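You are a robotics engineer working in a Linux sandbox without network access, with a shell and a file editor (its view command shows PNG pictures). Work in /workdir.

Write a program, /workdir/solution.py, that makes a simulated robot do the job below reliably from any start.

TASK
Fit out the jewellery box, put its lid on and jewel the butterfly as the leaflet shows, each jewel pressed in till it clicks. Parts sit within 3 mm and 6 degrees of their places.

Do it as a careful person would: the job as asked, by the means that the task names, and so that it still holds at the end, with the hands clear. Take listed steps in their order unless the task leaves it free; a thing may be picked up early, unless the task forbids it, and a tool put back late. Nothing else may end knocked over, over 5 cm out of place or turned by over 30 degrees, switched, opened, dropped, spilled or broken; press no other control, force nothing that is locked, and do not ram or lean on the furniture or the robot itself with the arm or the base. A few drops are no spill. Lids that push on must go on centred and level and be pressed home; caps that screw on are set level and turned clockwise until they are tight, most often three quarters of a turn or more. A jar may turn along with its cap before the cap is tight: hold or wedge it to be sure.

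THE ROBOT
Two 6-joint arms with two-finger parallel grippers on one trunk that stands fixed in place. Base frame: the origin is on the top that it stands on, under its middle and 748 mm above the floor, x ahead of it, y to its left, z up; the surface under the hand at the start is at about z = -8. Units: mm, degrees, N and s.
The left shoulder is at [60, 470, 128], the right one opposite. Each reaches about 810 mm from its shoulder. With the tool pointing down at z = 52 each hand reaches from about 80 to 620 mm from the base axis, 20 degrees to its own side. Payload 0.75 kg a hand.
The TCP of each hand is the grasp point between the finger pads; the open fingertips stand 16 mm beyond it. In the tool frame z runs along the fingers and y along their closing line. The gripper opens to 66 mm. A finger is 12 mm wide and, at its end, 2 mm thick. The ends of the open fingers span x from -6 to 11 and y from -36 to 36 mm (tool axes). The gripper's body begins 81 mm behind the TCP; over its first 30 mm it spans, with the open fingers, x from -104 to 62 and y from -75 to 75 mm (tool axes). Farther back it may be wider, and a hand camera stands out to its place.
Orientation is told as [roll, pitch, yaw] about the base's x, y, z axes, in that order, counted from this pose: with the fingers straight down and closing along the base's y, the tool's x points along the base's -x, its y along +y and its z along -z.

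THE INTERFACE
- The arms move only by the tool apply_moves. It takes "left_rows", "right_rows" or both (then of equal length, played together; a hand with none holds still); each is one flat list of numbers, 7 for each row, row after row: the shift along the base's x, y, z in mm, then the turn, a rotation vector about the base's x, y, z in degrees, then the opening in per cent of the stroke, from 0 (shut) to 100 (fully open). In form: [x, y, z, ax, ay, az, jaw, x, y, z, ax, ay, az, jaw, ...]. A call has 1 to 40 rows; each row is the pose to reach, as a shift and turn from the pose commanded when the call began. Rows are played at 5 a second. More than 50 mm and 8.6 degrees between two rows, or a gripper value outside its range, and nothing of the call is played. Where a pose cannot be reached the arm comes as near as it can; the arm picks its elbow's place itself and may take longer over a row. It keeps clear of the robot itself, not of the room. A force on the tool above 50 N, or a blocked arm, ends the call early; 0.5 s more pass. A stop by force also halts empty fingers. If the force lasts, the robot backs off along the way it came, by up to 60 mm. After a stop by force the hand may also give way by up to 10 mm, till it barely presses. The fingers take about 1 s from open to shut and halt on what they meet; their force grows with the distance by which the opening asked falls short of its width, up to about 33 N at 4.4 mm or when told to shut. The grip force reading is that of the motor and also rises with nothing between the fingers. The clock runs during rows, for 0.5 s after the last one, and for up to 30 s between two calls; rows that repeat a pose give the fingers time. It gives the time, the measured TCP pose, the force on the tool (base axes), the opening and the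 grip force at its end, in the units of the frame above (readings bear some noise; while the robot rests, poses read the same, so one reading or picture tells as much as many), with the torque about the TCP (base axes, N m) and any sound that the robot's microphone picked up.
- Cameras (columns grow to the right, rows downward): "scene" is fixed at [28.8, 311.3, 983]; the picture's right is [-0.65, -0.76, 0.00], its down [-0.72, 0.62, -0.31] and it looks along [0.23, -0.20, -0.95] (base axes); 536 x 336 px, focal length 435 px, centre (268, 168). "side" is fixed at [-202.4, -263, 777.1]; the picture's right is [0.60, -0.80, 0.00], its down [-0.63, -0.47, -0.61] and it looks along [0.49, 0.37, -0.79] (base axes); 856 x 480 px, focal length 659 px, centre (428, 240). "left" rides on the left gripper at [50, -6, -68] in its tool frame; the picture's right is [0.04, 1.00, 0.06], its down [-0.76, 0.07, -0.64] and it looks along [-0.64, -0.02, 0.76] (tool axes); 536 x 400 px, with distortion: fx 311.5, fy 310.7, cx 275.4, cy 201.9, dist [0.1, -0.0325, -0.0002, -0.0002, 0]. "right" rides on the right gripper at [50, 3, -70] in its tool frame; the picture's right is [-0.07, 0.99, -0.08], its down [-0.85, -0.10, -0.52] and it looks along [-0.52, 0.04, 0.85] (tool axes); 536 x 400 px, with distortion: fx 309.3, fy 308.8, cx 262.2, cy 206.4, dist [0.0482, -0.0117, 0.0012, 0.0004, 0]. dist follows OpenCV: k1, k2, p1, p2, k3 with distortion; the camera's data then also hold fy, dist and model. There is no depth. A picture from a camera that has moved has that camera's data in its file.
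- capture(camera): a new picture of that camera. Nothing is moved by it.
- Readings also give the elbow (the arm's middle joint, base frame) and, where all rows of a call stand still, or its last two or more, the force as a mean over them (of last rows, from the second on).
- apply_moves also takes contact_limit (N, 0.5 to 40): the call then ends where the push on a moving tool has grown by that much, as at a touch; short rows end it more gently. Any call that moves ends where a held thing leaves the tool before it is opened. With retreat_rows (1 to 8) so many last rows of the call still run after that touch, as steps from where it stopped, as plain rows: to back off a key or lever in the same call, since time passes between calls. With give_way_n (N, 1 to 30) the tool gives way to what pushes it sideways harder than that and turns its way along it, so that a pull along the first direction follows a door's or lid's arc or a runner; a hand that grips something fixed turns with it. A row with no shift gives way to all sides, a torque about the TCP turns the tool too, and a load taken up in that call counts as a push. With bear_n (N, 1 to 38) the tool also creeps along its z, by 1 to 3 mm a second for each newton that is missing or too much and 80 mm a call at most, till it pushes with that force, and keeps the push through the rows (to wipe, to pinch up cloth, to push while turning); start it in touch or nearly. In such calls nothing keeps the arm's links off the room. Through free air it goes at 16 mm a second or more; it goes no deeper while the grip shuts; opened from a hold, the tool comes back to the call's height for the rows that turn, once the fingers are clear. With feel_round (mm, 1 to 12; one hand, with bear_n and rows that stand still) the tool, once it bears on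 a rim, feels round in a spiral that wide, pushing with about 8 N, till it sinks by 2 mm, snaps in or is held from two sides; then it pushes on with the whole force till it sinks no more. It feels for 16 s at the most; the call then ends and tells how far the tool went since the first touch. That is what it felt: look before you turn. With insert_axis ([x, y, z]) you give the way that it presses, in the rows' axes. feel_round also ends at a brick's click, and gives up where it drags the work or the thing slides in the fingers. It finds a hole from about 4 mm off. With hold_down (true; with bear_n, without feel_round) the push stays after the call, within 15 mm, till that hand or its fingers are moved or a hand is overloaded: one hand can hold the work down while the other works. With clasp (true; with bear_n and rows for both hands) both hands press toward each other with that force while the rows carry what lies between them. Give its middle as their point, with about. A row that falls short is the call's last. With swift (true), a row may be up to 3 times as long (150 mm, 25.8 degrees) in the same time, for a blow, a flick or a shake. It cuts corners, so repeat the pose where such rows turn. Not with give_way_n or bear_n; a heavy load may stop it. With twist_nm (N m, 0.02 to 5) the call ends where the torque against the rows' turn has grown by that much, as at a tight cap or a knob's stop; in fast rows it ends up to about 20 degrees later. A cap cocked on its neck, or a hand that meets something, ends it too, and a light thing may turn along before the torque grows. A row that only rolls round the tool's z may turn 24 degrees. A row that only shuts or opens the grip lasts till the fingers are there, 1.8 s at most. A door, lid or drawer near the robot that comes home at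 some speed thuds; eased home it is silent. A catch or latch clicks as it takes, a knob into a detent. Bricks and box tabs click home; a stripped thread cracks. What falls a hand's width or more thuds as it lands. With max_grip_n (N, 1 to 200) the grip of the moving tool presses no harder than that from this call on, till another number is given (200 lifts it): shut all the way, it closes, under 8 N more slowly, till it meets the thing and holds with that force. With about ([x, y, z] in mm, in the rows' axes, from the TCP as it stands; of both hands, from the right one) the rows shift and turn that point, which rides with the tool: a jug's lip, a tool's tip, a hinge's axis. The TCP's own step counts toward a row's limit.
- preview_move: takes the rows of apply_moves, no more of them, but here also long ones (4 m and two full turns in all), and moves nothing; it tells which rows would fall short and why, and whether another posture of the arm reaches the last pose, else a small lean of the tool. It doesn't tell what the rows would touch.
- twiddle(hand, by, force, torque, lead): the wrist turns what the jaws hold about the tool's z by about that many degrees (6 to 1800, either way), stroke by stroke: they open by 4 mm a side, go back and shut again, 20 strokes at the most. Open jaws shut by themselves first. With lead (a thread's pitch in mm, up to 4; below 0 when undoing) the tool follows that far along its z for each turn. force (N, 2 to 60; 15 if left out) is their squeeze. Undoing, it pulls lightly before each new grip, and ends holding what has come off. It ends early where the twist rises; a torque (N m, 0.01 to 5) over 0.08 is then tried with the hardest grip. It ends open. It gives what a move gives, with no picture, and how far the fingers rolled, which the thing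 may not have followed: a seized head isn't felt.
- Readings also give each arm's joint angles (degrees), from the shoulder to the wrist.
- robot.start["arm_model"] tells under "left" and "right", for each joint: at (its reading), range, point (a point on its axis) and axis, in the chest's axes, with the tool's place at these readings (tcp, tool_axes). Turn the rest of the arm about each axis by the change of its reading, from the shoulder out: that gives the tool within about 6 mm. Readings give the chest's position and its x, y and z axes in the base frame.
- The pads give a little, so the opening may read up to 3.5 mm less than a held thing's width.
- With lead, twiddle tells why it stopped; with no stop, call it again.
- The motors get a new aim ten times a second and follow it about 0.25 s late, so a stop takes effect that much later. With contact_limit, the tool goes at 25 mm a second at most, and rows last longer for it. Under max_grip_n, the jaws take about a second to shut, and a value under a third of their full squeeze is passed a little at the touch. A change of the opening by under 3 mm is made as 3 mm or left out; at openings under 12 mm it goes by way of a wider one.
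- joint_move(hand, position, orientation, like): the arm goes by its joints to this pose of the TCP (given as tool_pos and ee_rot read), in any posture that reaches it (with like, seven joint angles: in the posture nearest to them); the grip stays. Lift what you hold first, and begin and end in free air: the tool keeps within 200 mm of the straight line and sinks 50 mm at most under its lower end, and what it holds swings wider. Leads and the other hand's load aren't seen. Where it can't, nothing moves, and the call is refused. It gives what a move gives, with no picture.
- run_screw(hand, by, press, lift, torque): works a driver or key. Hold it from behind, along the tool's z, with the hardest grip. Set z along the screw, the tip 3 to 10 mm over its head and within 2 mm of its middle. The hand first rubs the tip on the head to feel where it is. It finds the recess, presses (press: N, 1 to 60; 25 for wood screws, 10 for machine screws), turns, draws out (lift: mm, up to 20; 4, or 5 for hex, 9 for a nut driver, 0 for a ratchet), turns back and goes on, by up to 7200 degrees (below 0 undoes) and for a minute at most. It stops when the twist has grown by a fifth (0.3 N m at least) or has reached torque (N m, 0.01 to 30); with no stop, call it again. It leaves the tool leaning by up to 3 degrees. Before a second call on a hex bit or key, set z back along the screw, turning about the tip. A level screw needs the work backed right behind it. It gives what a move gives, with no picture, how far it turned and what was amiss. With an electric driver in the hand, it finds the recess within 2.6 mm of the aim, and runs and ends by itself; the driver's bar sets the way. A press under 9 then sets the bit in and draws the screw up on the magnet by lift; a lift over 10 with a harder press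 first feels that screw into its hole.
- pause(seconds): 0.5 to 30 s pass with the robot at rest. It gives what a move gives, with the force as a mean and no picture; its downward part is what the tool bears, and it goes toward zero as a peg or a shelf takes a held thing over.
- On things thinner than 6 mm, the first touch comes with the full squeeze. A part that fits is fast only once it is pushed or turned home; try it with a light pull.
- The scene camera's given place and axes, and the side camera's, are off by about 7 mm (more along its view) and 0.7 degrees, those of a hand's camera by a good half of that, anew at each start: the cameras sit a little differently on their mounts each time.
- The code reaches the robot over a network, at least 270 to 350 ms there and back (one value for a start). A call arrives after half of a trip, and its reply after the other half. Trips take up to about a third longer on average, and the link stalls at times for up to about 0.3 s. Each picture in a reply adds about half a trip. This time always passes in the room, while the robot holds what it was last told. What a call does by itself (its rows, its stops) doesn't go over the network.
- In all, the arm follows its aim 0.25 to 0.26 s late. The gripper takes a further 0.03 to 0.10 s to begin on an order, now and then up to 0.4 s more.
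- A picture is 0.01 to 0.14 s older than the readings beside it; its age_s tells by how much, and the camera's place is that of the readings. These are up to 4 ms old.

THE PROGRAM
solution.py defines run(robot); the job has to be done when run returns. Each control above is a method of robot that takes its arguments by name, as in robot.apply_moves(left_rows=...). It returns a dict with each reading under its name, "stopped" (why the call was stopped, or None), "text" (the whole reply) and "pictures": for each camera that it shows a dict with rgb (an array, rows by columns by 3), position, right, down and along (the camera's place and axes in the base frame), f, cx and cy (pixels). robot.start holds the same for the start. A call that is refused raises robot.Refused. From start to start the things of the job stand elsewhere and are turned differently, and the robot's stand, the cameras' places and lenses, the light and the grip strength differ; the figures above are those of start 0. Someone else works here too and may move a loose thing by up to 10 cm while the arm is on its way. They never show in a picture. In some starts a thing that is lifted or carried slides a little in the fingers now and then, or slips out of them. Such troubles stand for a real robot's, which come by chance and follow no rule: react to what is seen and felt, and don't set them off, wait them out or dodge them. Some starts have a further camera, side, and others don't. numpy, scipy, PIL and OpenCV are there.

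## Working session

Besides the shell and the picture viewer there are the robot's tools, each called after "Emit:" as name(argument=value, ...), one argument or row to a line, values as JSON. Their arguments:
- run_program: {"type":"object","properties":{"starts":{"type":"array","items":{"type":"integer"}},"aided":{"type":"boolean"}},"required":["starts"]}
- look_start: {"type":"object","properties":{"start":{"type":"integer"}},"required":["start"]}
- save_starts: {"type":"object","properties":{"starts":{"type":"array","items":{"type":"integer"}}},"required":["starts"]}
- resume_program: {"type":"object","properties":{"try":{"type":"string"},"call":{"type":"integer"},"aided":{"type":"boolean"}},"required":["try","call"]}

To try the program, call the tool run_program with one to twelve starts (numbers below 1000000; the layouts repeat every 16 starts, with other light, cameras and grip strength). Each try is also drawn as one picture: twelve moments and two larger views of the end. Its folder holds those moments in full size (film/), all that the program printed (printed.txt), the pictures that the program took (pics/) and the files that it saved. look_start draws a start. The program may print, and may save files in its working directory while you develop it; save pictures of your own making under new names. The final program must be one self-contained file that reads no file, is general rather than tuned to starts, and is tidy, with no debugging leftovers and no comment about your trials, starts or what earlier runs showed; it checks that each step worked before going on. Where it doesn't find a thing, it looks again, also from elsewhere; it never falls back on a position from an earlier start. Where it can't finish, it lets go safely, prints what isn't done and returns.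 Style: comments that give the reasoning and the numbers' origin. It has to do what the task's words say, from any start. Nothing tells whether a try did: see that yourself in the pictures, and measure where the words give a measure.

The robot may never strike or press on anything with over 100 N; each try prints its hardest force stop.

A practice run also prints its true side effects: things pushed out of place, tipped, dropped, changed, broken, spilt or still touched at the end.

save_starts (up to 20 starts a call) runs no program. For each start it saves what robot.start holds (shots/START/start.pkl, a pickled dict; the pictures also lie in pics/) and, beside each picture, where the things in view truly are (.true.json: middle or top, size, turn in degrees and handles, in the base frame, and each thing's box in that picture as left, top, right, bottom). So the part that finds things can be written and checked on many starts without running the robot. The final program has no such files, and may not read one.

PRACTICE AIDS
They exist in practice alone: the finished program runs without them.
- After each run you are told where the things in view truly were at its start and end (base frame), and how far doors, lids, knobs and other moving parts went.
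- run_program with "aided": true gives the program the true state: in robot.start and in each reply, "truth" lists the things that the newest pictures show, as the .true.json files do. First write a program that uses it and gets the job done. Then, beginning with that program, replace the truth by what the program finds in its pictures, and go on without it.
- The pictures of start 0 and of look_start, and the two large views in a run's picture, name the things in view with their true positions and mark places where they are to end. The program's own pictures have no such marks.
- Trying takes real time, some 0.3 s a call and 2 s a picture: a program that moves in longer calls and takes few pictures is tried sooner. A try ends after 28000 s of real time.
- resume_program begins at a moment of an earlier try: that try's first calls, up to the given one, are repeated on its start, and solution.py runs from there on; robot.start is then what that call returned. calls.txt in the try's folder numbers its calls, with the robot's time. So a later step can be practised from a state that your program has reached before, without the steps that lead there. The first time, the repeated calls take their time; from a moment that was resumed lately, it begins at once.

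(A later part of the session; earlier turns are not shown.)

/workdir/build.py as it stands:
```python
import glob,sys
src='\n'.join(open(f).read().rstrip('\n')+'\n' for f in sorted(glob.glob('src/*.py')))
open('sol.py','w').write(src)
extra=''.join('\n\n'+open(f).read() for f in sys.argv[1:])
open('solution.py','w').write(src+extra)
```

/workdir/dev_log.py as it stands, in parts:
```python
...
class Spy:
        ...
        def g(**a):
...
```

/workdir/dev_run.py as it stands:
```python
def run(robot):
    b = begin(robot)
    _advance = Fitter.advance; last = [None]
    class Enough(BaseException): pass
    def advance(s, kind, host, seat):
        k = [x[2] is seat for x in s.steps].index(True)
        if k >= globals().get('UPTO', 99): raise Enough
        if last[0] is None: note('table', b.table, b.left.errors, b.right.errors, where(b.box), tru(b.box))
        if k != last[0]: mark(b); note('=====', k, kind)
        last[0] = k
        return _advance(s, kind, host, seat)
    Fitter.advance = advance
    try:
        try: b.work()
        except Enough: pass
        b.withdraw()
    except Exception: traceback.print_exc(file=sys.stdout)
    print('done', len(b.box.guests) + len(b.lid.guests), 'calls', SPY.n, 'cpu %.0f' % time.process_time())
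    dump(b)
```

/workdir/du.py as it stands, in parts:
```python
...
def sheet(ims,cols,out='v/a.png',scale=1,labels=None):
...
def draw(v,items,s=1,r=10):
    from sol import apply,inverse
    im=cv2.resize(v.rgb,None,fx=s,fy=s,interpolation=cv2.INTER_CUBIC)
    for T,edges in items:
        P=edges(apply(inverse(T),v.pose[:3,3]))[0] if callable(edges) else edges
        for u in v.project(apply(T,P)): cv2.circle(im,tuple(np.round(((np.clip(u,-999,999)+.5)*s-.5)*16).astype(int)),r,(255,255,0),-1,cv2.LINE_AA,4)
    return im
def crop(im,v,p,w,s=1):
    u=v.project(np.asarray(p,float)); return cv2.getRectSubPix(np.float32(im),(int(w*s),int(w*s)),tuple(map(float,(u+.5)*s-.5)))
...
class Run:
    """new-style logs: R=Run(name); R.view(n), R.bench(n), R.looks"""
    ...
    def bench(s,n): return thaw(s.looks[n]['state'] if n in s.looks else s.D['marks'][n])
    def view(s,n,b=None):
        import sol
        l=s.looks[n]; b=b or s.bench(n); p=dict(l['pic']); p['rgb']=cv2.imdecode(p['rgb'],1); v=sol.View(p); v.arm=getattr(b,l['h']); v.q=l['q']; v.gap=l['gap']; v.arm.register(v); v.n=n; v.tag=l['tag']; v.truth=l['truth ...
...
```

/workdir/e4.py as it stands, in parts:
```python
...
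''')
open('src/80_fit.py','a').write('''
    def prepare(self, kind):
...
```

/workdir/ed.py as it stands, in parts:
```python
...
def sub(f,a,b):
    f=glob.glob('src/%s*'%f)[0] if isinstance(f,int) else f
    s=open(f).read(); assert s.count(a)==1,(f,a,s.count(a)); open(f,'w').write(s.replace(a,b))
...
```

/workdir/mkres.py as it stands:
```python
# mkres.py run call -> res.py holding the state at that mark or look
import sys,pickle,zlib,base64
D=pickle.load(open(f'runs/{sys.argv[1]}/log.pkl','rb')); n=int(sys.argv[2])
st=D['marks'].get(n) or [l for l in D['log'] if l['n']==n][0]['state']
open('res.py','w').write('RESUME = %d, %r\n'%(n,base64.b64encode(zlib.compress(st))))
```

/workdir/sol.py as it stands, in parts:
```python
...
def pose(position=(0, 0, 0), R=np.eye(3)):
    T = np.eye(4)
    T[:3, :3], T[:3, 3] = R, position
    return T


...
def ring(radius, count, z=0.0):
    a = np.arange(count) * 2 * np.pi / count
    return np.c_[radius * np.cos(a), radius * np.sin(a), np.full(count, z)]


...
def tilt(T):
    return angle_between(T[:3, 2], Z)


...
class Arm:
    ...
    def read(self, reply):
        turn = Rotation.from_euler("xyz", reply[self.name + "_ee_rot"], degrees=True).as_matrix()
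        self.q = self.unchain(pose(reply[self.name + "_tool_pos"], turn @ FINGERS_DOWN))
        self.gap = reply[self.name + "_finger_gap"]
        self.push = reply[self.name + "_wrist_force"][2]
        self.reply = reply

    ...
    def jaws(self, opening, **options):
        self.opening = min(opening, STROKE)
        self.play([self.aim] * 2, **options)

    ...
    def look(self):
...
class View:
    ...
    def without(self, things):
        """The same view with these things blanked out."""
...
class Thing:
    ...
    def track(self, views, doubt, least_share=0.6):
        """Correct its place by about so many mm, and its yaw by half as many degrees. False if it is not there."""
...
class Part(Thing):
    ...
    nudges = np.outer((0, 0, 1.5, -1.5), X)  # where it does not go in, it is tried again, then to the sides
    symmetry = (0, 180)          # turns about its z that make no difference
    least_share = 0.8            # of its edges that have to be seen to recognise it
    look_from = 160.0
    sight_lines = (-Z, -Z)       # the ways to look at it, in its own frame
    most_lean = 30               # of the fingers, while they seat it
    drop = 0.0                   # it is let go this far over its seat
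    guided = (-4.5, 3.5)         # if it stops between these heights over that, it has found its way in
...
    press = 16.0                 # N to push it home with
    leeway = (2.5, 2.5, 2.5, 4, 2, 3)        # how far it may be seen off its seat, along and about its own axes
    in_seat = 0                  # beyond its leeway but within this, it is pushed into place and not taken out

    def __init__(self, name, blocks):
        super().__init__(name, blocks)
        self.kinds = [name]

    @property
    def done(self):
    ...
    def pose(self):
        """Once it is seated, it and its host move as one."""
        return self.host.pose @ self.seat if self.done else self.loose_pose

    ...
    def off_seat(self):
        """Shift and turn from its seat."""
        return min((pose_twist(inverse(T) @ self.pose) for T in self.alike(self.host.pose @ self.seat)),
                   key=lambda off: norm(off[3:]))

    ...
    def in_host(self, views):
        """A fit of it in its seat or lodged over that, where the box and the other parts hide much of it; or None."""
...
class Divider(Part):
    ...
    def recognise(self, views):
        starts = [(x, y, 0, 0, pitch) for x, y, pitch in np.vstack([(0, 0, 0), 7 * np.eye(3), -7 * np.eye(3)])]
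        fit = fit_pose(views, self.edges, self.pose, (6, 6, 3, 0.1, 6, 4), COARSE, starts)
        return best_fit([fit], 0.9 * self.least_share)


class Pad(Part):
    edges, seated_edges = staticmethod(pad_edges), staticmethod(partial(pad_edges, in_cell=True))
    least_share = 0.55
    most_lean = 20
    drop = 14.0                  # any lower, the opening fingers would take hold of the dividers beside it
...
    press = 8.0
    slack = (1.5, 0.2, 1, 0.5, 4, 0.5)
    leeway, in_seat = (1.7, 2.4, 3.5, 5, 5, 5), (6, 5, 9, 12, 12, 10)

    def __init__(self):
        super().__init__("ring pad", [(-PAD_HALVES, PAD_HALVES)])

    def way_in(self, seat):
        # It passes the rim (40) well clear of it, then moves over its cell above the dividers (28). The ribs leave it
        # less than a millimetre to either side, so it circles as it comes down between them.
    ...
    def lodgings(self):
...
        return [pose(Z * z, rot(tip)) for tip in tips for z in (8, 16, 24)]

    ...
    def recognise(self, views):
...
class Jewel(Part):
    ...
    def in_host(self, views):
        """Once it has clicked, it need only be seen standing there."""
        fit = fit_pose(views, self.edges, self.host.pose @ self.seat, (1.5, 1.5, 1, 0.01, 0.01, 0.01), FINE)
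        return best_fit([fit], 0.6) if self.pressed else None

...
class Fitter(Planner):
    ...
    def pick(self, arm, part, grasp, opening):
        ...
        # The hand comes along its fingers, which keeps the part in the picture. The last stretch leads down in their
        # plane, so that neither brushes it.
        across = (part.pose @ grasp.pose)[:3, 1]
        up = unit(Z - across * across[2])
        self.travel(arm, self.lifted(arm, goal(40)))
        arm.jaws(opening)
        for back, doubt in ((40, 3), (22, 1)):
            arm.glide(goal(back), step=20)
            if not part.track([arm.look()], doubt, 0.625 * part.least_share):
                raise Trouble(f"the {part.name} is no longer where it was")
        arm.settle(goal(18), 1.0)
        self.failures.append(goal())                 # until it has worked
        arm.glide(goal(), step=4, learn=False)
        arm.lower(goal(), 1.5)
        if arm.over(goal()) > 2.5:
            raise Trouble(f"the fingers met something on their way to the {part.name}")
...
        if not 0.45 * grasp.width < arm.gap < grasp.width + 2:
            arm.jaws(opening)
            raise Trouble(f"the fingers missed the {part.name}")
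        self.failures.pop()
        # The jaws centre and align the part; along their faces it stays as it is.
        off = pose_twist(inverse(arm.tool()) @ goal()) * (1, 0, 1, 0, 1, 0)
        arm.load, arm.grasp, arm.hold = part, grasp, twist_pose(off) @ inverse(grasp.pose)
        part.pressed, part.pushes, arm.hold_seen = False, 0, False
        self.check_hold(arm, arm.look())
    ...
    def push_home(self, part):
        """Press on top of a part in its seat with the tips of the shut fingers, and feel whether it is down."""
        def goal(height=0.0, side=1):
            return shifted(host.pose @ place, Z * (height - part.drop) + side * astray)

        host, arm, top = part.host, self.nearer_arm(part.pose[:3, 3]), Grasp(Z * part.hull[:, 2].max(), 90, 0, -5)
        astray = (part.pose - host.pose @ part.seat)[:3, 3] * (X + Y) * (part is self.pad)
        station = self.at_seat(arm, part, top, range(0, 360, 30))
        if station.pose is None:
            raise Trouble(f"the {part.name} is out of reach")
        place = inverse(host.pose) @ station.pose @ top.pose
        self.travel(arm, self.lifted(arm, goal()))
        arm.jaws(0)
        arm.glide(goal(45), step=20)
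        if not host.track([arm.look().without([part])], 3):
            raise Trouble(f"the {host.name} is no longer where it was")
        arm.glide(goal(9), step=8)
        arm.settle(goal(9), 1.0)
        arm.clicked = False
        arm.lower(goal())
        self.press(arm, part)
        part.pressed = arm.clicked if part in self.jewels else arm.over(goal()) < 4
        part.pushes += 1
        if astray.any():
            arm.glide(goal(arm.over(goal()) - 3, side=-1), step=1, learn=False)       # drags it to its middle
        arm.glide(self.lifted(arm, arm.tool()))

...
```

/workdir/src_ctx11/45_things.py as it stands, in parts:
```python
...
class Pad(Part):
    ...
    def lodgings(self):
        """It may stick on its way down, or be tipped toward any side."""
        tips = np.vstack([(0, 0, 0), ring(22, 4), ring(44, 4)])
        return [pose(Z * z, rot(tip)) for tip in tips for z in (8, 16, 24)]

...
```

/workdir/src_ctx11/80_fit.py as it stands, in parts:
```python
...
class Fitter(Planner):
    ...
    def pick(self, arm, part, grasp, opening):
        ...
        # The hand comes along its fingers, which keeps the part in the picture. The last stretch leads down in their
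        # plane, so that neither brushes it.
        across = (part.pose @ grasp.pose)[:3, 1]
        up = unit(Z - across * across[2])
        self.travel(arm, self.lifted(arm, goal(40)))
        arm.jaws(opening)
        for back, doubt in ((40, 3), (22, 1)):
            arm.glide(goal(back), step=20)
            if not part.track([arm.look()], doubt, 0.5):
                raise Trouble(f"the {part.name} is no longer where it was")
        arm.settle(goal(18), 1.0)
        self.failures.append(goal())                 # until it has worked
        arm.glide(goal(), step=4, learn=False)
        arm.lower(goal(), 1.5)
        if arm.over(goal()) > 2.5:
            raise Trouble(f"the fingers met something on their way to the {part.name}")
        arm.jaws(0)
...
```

```bash
cd /workdir && export OMP_NUM_THREADS=1 && python3 - <<'EOF'
from ed import *
if 'squeeze' not in open('src/80_fit.py').read():
    sub(45,'''    press = 16.0                 # N to push it home with
''','''    squeeze = 200.0              # N to grip it with at most; this much means no limit
    press = 16.0                 # N to push it home with
''')
    sub(45,'''    press = 8.0
''','''    squeeze = 10.0               # the full grip sinks the thin fingertips so deep that they can get caught in it
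    press = 8.0
''')
    sub(45,'''        """It may stick on its way down, or be tipped toward any side."""
        tips = np.vstack([(0, 0, 0), ring(22, 4), ring(44, 4)])
''','''        """It may stick on its way down, or be tipped toward or onto any side."""
        tips = np.vstack([(0, 0, 0), ring(22, 4), ring(44, 4), ring(90, 4)])
''')
    sub(80,'''        arm.jaws(0)
        if not 0.45''','''        arm.jaws(0, max_grip_n=part.squeeze)
        if not 0.45''')
    sub(80,"part.track([arm.look()], doubt, 0.5)","part.track([arm.look()], doubt, 0.625 * part.least_share)")
EOF
echo "UPTO = 4" > upto.py; python3 build.py dev_log.py upto.py dev_run.py && cat > t89.py <<'EOF'
import du,sol,numpy as np
from sol import *
R=du.Run('031_start194'); ims=[]
sol.best_fit=lambda fits,l: max(fits,key=lambda f:f.found*(1-0.4/max(f.share,.01))) if len(fits)>1 else None
for n in (328,378,453,528,907,925):
    b=R.bench(n); V=[R.view(n-2),R.view(n)]; p=b.pad; b.box.track([v.without([p]) for v in V],3)
    f=p.in_host(V); g=p.recognise(V); p.pose=f.pose; print(n,'%.2f/%d'%(f.share,f.found),p.off_seat(),'| recognise %.2f/%d t%.0f'%(g.share,g.found,tilt(g.pose)))
    if n<400: ims+=[du.crop(du.draw(v,[(f.pose,pad_edges)],2),v,f.pose[:3,3],160,2) for v in V]
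du.sheet(ims,4)
EOF
python3 t89.py
```

```text
328 0.61/126 [-0.33  4.04  8.14 95.76  6.38  5.34] | recognise 0.55/93 t168
378 0.56/110 [ 1.93  2.88 10.67 95.59  3.31  7.78] | recognise 0.51/126 t95
453 0.62/121 [ 0.41  3.23  7.91 95.17  5.73  5.79] | recognise 0.52/96 t168
528 0.55/108 [-0.15  2.52  9.09 92.76  9.52  3.12] | recognise 0.54/100 t167
907 0.58/117 [ 1.76  2.94  7.73 95.34  4.84  5.97] | recognise 0.64/120 t96
925 0.58/137 [-0.48  0.88  9.2  88.05  7.54  3.23] | recognise 0.59/140 t88
```

View /workdir/v/a.png

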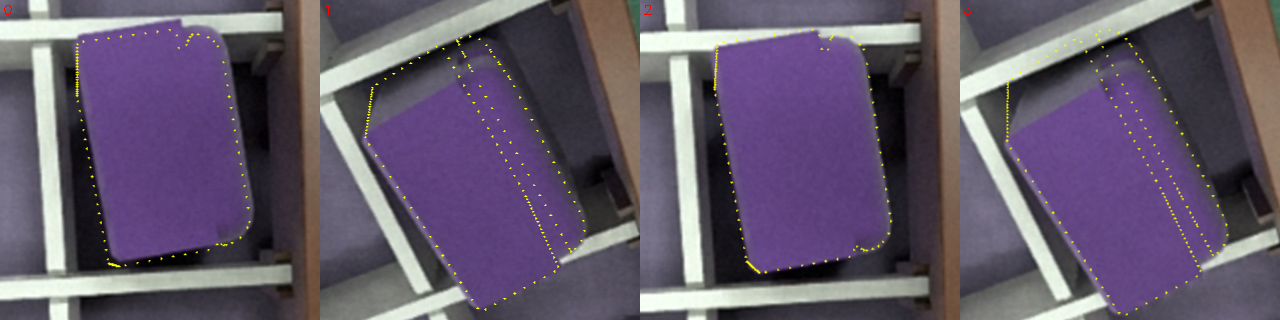

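```bash
cd /workdir && python3 mkres.py 031_start194 305 && python3 build.py dev_log.py res.py upto.py dev_run.py
```

```text
(no output)
```

Emit:
resume_program(
  try="031_start194",
  call=305,
  aided=true,
)

```text
start 194: the program ran to its end; ended at 1125 s after 145 calls; force stops 0; side effects: none; picture: runs/032_start194/film.png
truly, at the start (base frame, mm): walnut jewellery box middle [218.0, 207.0, 23.0], turned -175.0 degrees; butterfly lid middle [275.0, 429.0, 17.0], turned 66.0 degrees; long divider middle [292.0, -86.0, 23.0], turned 92.0 degrees; short divider middle [321.0, -43.0, 23.0], turned 92.0 degrees; short divider middle [351.0, -42.0, 23.0], turned 92.0 degrees; purple ring pad middle [358.0, -176.0, 25.0], turned -74.0 degrees; large teal jewel middle [306.0, 49.0, 8.0], turned -93.0 degrees; large teal jewel middle [208.0, -174.0, 14.0], turned 151.0 degrees; small pink jewel middle [243.0, -4.0, 13.0], turned -138.0 degrees; small pink jewel middle [248.0, -130.0, 13.0], turned 55.0 degrees; small blue jewel middle [353.0, 50.0, 8.0], turned 170.0 degrees; small blue jewel middle [262.0, -244.0, 7.0], turned -4.0 degrees; large purple jewel middle [246.0, -88.0, 14.0], turned -151.0 degrees; large purple jewel middle [212.0, 42.0, 8.0], turned -27.0 degrees; small teal jewel middle [206.0, -132.0, 13.0], turned -20.0 degrees; small teal jewel middle [204.0, -90.0, 13.0], turned 64.0 degrees
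truly, at the end (base frame, mm): walnut jewellery box middle [218.0, 206.0, 23.0], turned -175.0 degrees; butterfly lid middle [275.0, 429.0, 17.0], turned 66.0 degrees; long divider middle [218.0, 206.0, 22.0], turned -176.0 degrees; short divider middle [247.0, 208.0, 22.0], turned 95.0 degrees; short divider middle [189.0, 203.0, 22.0], turned 95.0 degrees; purple ring pad middle [217.0, 233.0, 24.0], turned -176.0 degrees; large teal jewel middle [306.0, 49.0, 8.0], turned -93.0 degrees; large teal jewel middle [207.0, -174.0, 14.0], turned 151.0 degrees; small pink jewel middle [243.0, -4.0, 13.0], turned -138.0 degrees; small pink jewel middle [248.0, -130.0, 13.0], turned 55.0 degrees; small blue jewel middle [353.0, 50.0, 8.0], turned 170.0 degrees; small blue jewel middle [262.0, -244.0, 7.0], turned -4.0 degrees; large purple jewel middle [246.0, -88.0, 14.0], turned -151.0 degrees; large purple jewel middle [212.0, 42.0, 8.0], turned -27.0 degrees; small teal jewel middle [206.0, -132.0, 13.0], turned -20.0 degrees; small teal jewel middle [204.0, -90.0, 13.0], turned 65.0 degrees
done 4 calls 450 cpu 17
```

```bash
cd /workdir && cut -c1-180 $(ls -d runs/*_start194 | tail -1)/notes.txt | grep -v "track box" | tail -40
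```

```text
332 854s inspect left True ['ring pad'] [220.7 229.8  31.4] y-169 t93 TRUE purple ri [215 233  33] y12 t90 off [ 2.   2.1  8.  92.8  5.5  4.9]
332 854s plan left lean -90 at [ -0. -12.   0.] cost 0.80 open 55.00 VIA TABLE 0.7s
336 864s track ring pad 3 True 0.48/48 [ 0.9  0.3  0.7 -0.   0.   0.5]
338 866s track ring pad 1 True 0.47/47 [-0.1  0.4  0.2 -0.   0.  -0.1]
341 875s lower from [0.3 0.4 1. ] to [0.3 0.4 1. ] push 5.70
343 878s check_hold gap 36.80 0.44/36 [-1.1  0.1  1.8 -0.1  4.6  0.1] UNSEEN slid [ 0.1  0.  -0.2] [ 0.  -0.1 -0. ] TRUE purple ri [215 233  33] y12 t90
347 892s check_hold gap 35.80 0.79/65 [-1.4 -0.   1.8  0.4 -1.1  0.2]  slid [-1.6 -0.1  1.6] [ 0.4 -1.1  0.2] TRUE purple ri [385 299  48] y91 t87
352 901s lower from [0.  0.2 6. ] to [ 2.2 -0.8 -1.5] push 10.50
360 915s inspect left True ['ring pad'] [392.9 292.6  24. ] y-90 t88 TRUE purple ri [388 296  23] y91 t90 
360 915s plan left lean -90 at [ -0. -12.   0.] cost 2.83 open 55.00 VIA TABLE 0.5s
364 925s track ring pad 3 True 0.66/67 [-0.2 -0.8 -0.7  0.  -0.   0. ]
366 928s track ring pad 1 True 0.64/65 [-0.   0.4 -0.2  0.  -0.   0.1]
369 936s lower from [0.5 0.4 0.4] to [0.5 0.4 0.4] push 4.70
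371 939s check_hold gap 37.10 0.82/67 [-1.5  0.1  3.3  0.   3.7 -0.3]  slid [-0.7  0.1  2.6] [ 0.   3.5 -0.3] TRUE purple ri [388 297  23] y91 t90
374 944s check_hold gap 35.90 0.78/64 [ 0.2 -0.  -0.3  0.1  0.  -0.2]  slid [-0.5 -0.   2.3] [ 0.2  3.5 -0.5] TRUE purple ri [386 297  51] y90 t88
379 954s lower from [ 0.3 -0.5  6.5] to [ 1.9 -1.3 -1.5] push 11.70
387 968s inspect left True ['ring pad'] [393.1 292.1  24.1] y-90 t88 TRUE purple ri [388 295  23] y90 t90 
387 968s plan left lean -60 at [ -0.  -13.7   7.9] cost 7.48 open 55.00 VIA TABLE 0.4s
391 978s track ring pad 3 True 0.72/73 [ 0.2 -0.4 -0.9  0.  -0.  -0.2]
393 981s track ring pad 1 True 0.46/60 [-1.  -0.2 -0.3 -0.  -0.   0.1]
397 992s lower from [0.2 0.2 0.3] to [0.2 0.2 0.3] push 5.80
399 994s check_hold gap 37.10 0.52/69 [-0.1  0.1  3.7  0.1 -0.4  0.1]  slid [0.6 0.  3.6] [ 0.1 -0.4  0.1] TRUE purple ri [390 294  23] y89 t91
403 1009s check_hold gap 35.90 0.44/63 [-0.3 -0.   0.4  0.   5.1 -0. ] UNSEEN slid [0.6 0.  3.6] [ 0.1 -0.4  0.1] TRUE purple ri [378 296  48] y-90 t33
408 1019s lower from [ 0.  -0.1  6.3] to [-1.7  0.8 -0.3] push 17.90
416 1035s inspect left True ['ring pad'] [391.8 291.6  14.6] y89 t1 TRUE purple ri [385 295  14] y-90 t0 
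416 1035s plan left lean 0 at [0.  0.  2.5] cost 0.44 open 55.00 direct 0.3s
421 1054s track ring pad 3 True 0.94/147 [ 0.2  0.   0.4 -0.  -0.  -0.1]
423 1057s track ring pad 1 True 0.94/146 [ 0.4 -0.2  0.1 -0.  -0.  -0. ]
425 1063s lower from [-1.7 -1.   0.2] to [-1.7 -1.   0.2] push 4.10
427 1065s check_hold gap 37.10 0.75/103 [-1.5  0.1  2.5  0.1  1.   0.2]  slid [0.3 0.1 2.3] [0.1 1.2 0.2] TRUE purple ri [385 294  14] y-90 t0
430 1078s check_hold gap 36.00 0.59/81 [ 0.4  0.  -0.6 -0.1  0.1  0.2]  slid [0.7 0.1 1.7] [-0.   1.3  0.3] TRUE purple ri [216 229 115] y-175 t1
432 1081s check_hold gap 36.00 0.82/112 [ 0.2  0.  -0.2  0.1  0.5 -0.1]  slid [0.9 0.1 1.5] [0.1 1.8 0.2] TRUE purple ri [216 228  78] y-175 t1
435 1094s lower from [-0.4  0.2  2.8] to [ 0.2  0.6 -1.1] push 4.00
442 1107s in_host 0.75/169 [-1.   2.1  1.  -0.1  0.  -0.1]
442 1107s inspect left True ['ring pad'] [223.4 230.5  24. ] y-176 t0 TRUE purple ri [217 233  24] y-176 t0 off [-1.   2.1  1.  -0.1  0.  -0.1]
448 1118s locate box [224.4 203.   -2.3] y-176 t0 TRUE walnut je [218 206  23] y-175 t0
448 1118s in_host 0.97/203 [ 0.   0.2  0.8 -0.  -0.2 -0.1]
448 1118s in_host 1.00/136 [ 0.4 -0.7  0.3 -0.1 -0.  -0.1]
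448 1118s in_host 1.00/136 [ 0.2  0.2  0.4 -0.  -0.   0.4]
450 1125s MARK end
```

```bash
cd /workdir && sed -i 's/    squeeze = 10.0               # the full/    squeeze = 8.0                # the full/' src/45_things.py && python3 build.py dev_log.py upto.py dev_run.py && cp -r src src_ctx12 && for f in $(grep -l "left the tool\|slipped out" runs/0[23]*/notes.txt); do echo -n "$(echo $f | cut -d/ -f2):"; awk '/=====/{s=$4} /TROUBLE.*(left the tool|slipped out)/{printf " %s", s}' $f; echo -n "; "; done
```

```text
020_start38: 6; 021_start33: 4; 022_start75: 4; 028_start160: 4 4; 
```

```bash
cd /workdir && python3 build.py dev_log.py dev_run.py
```

```text
(no output)
```

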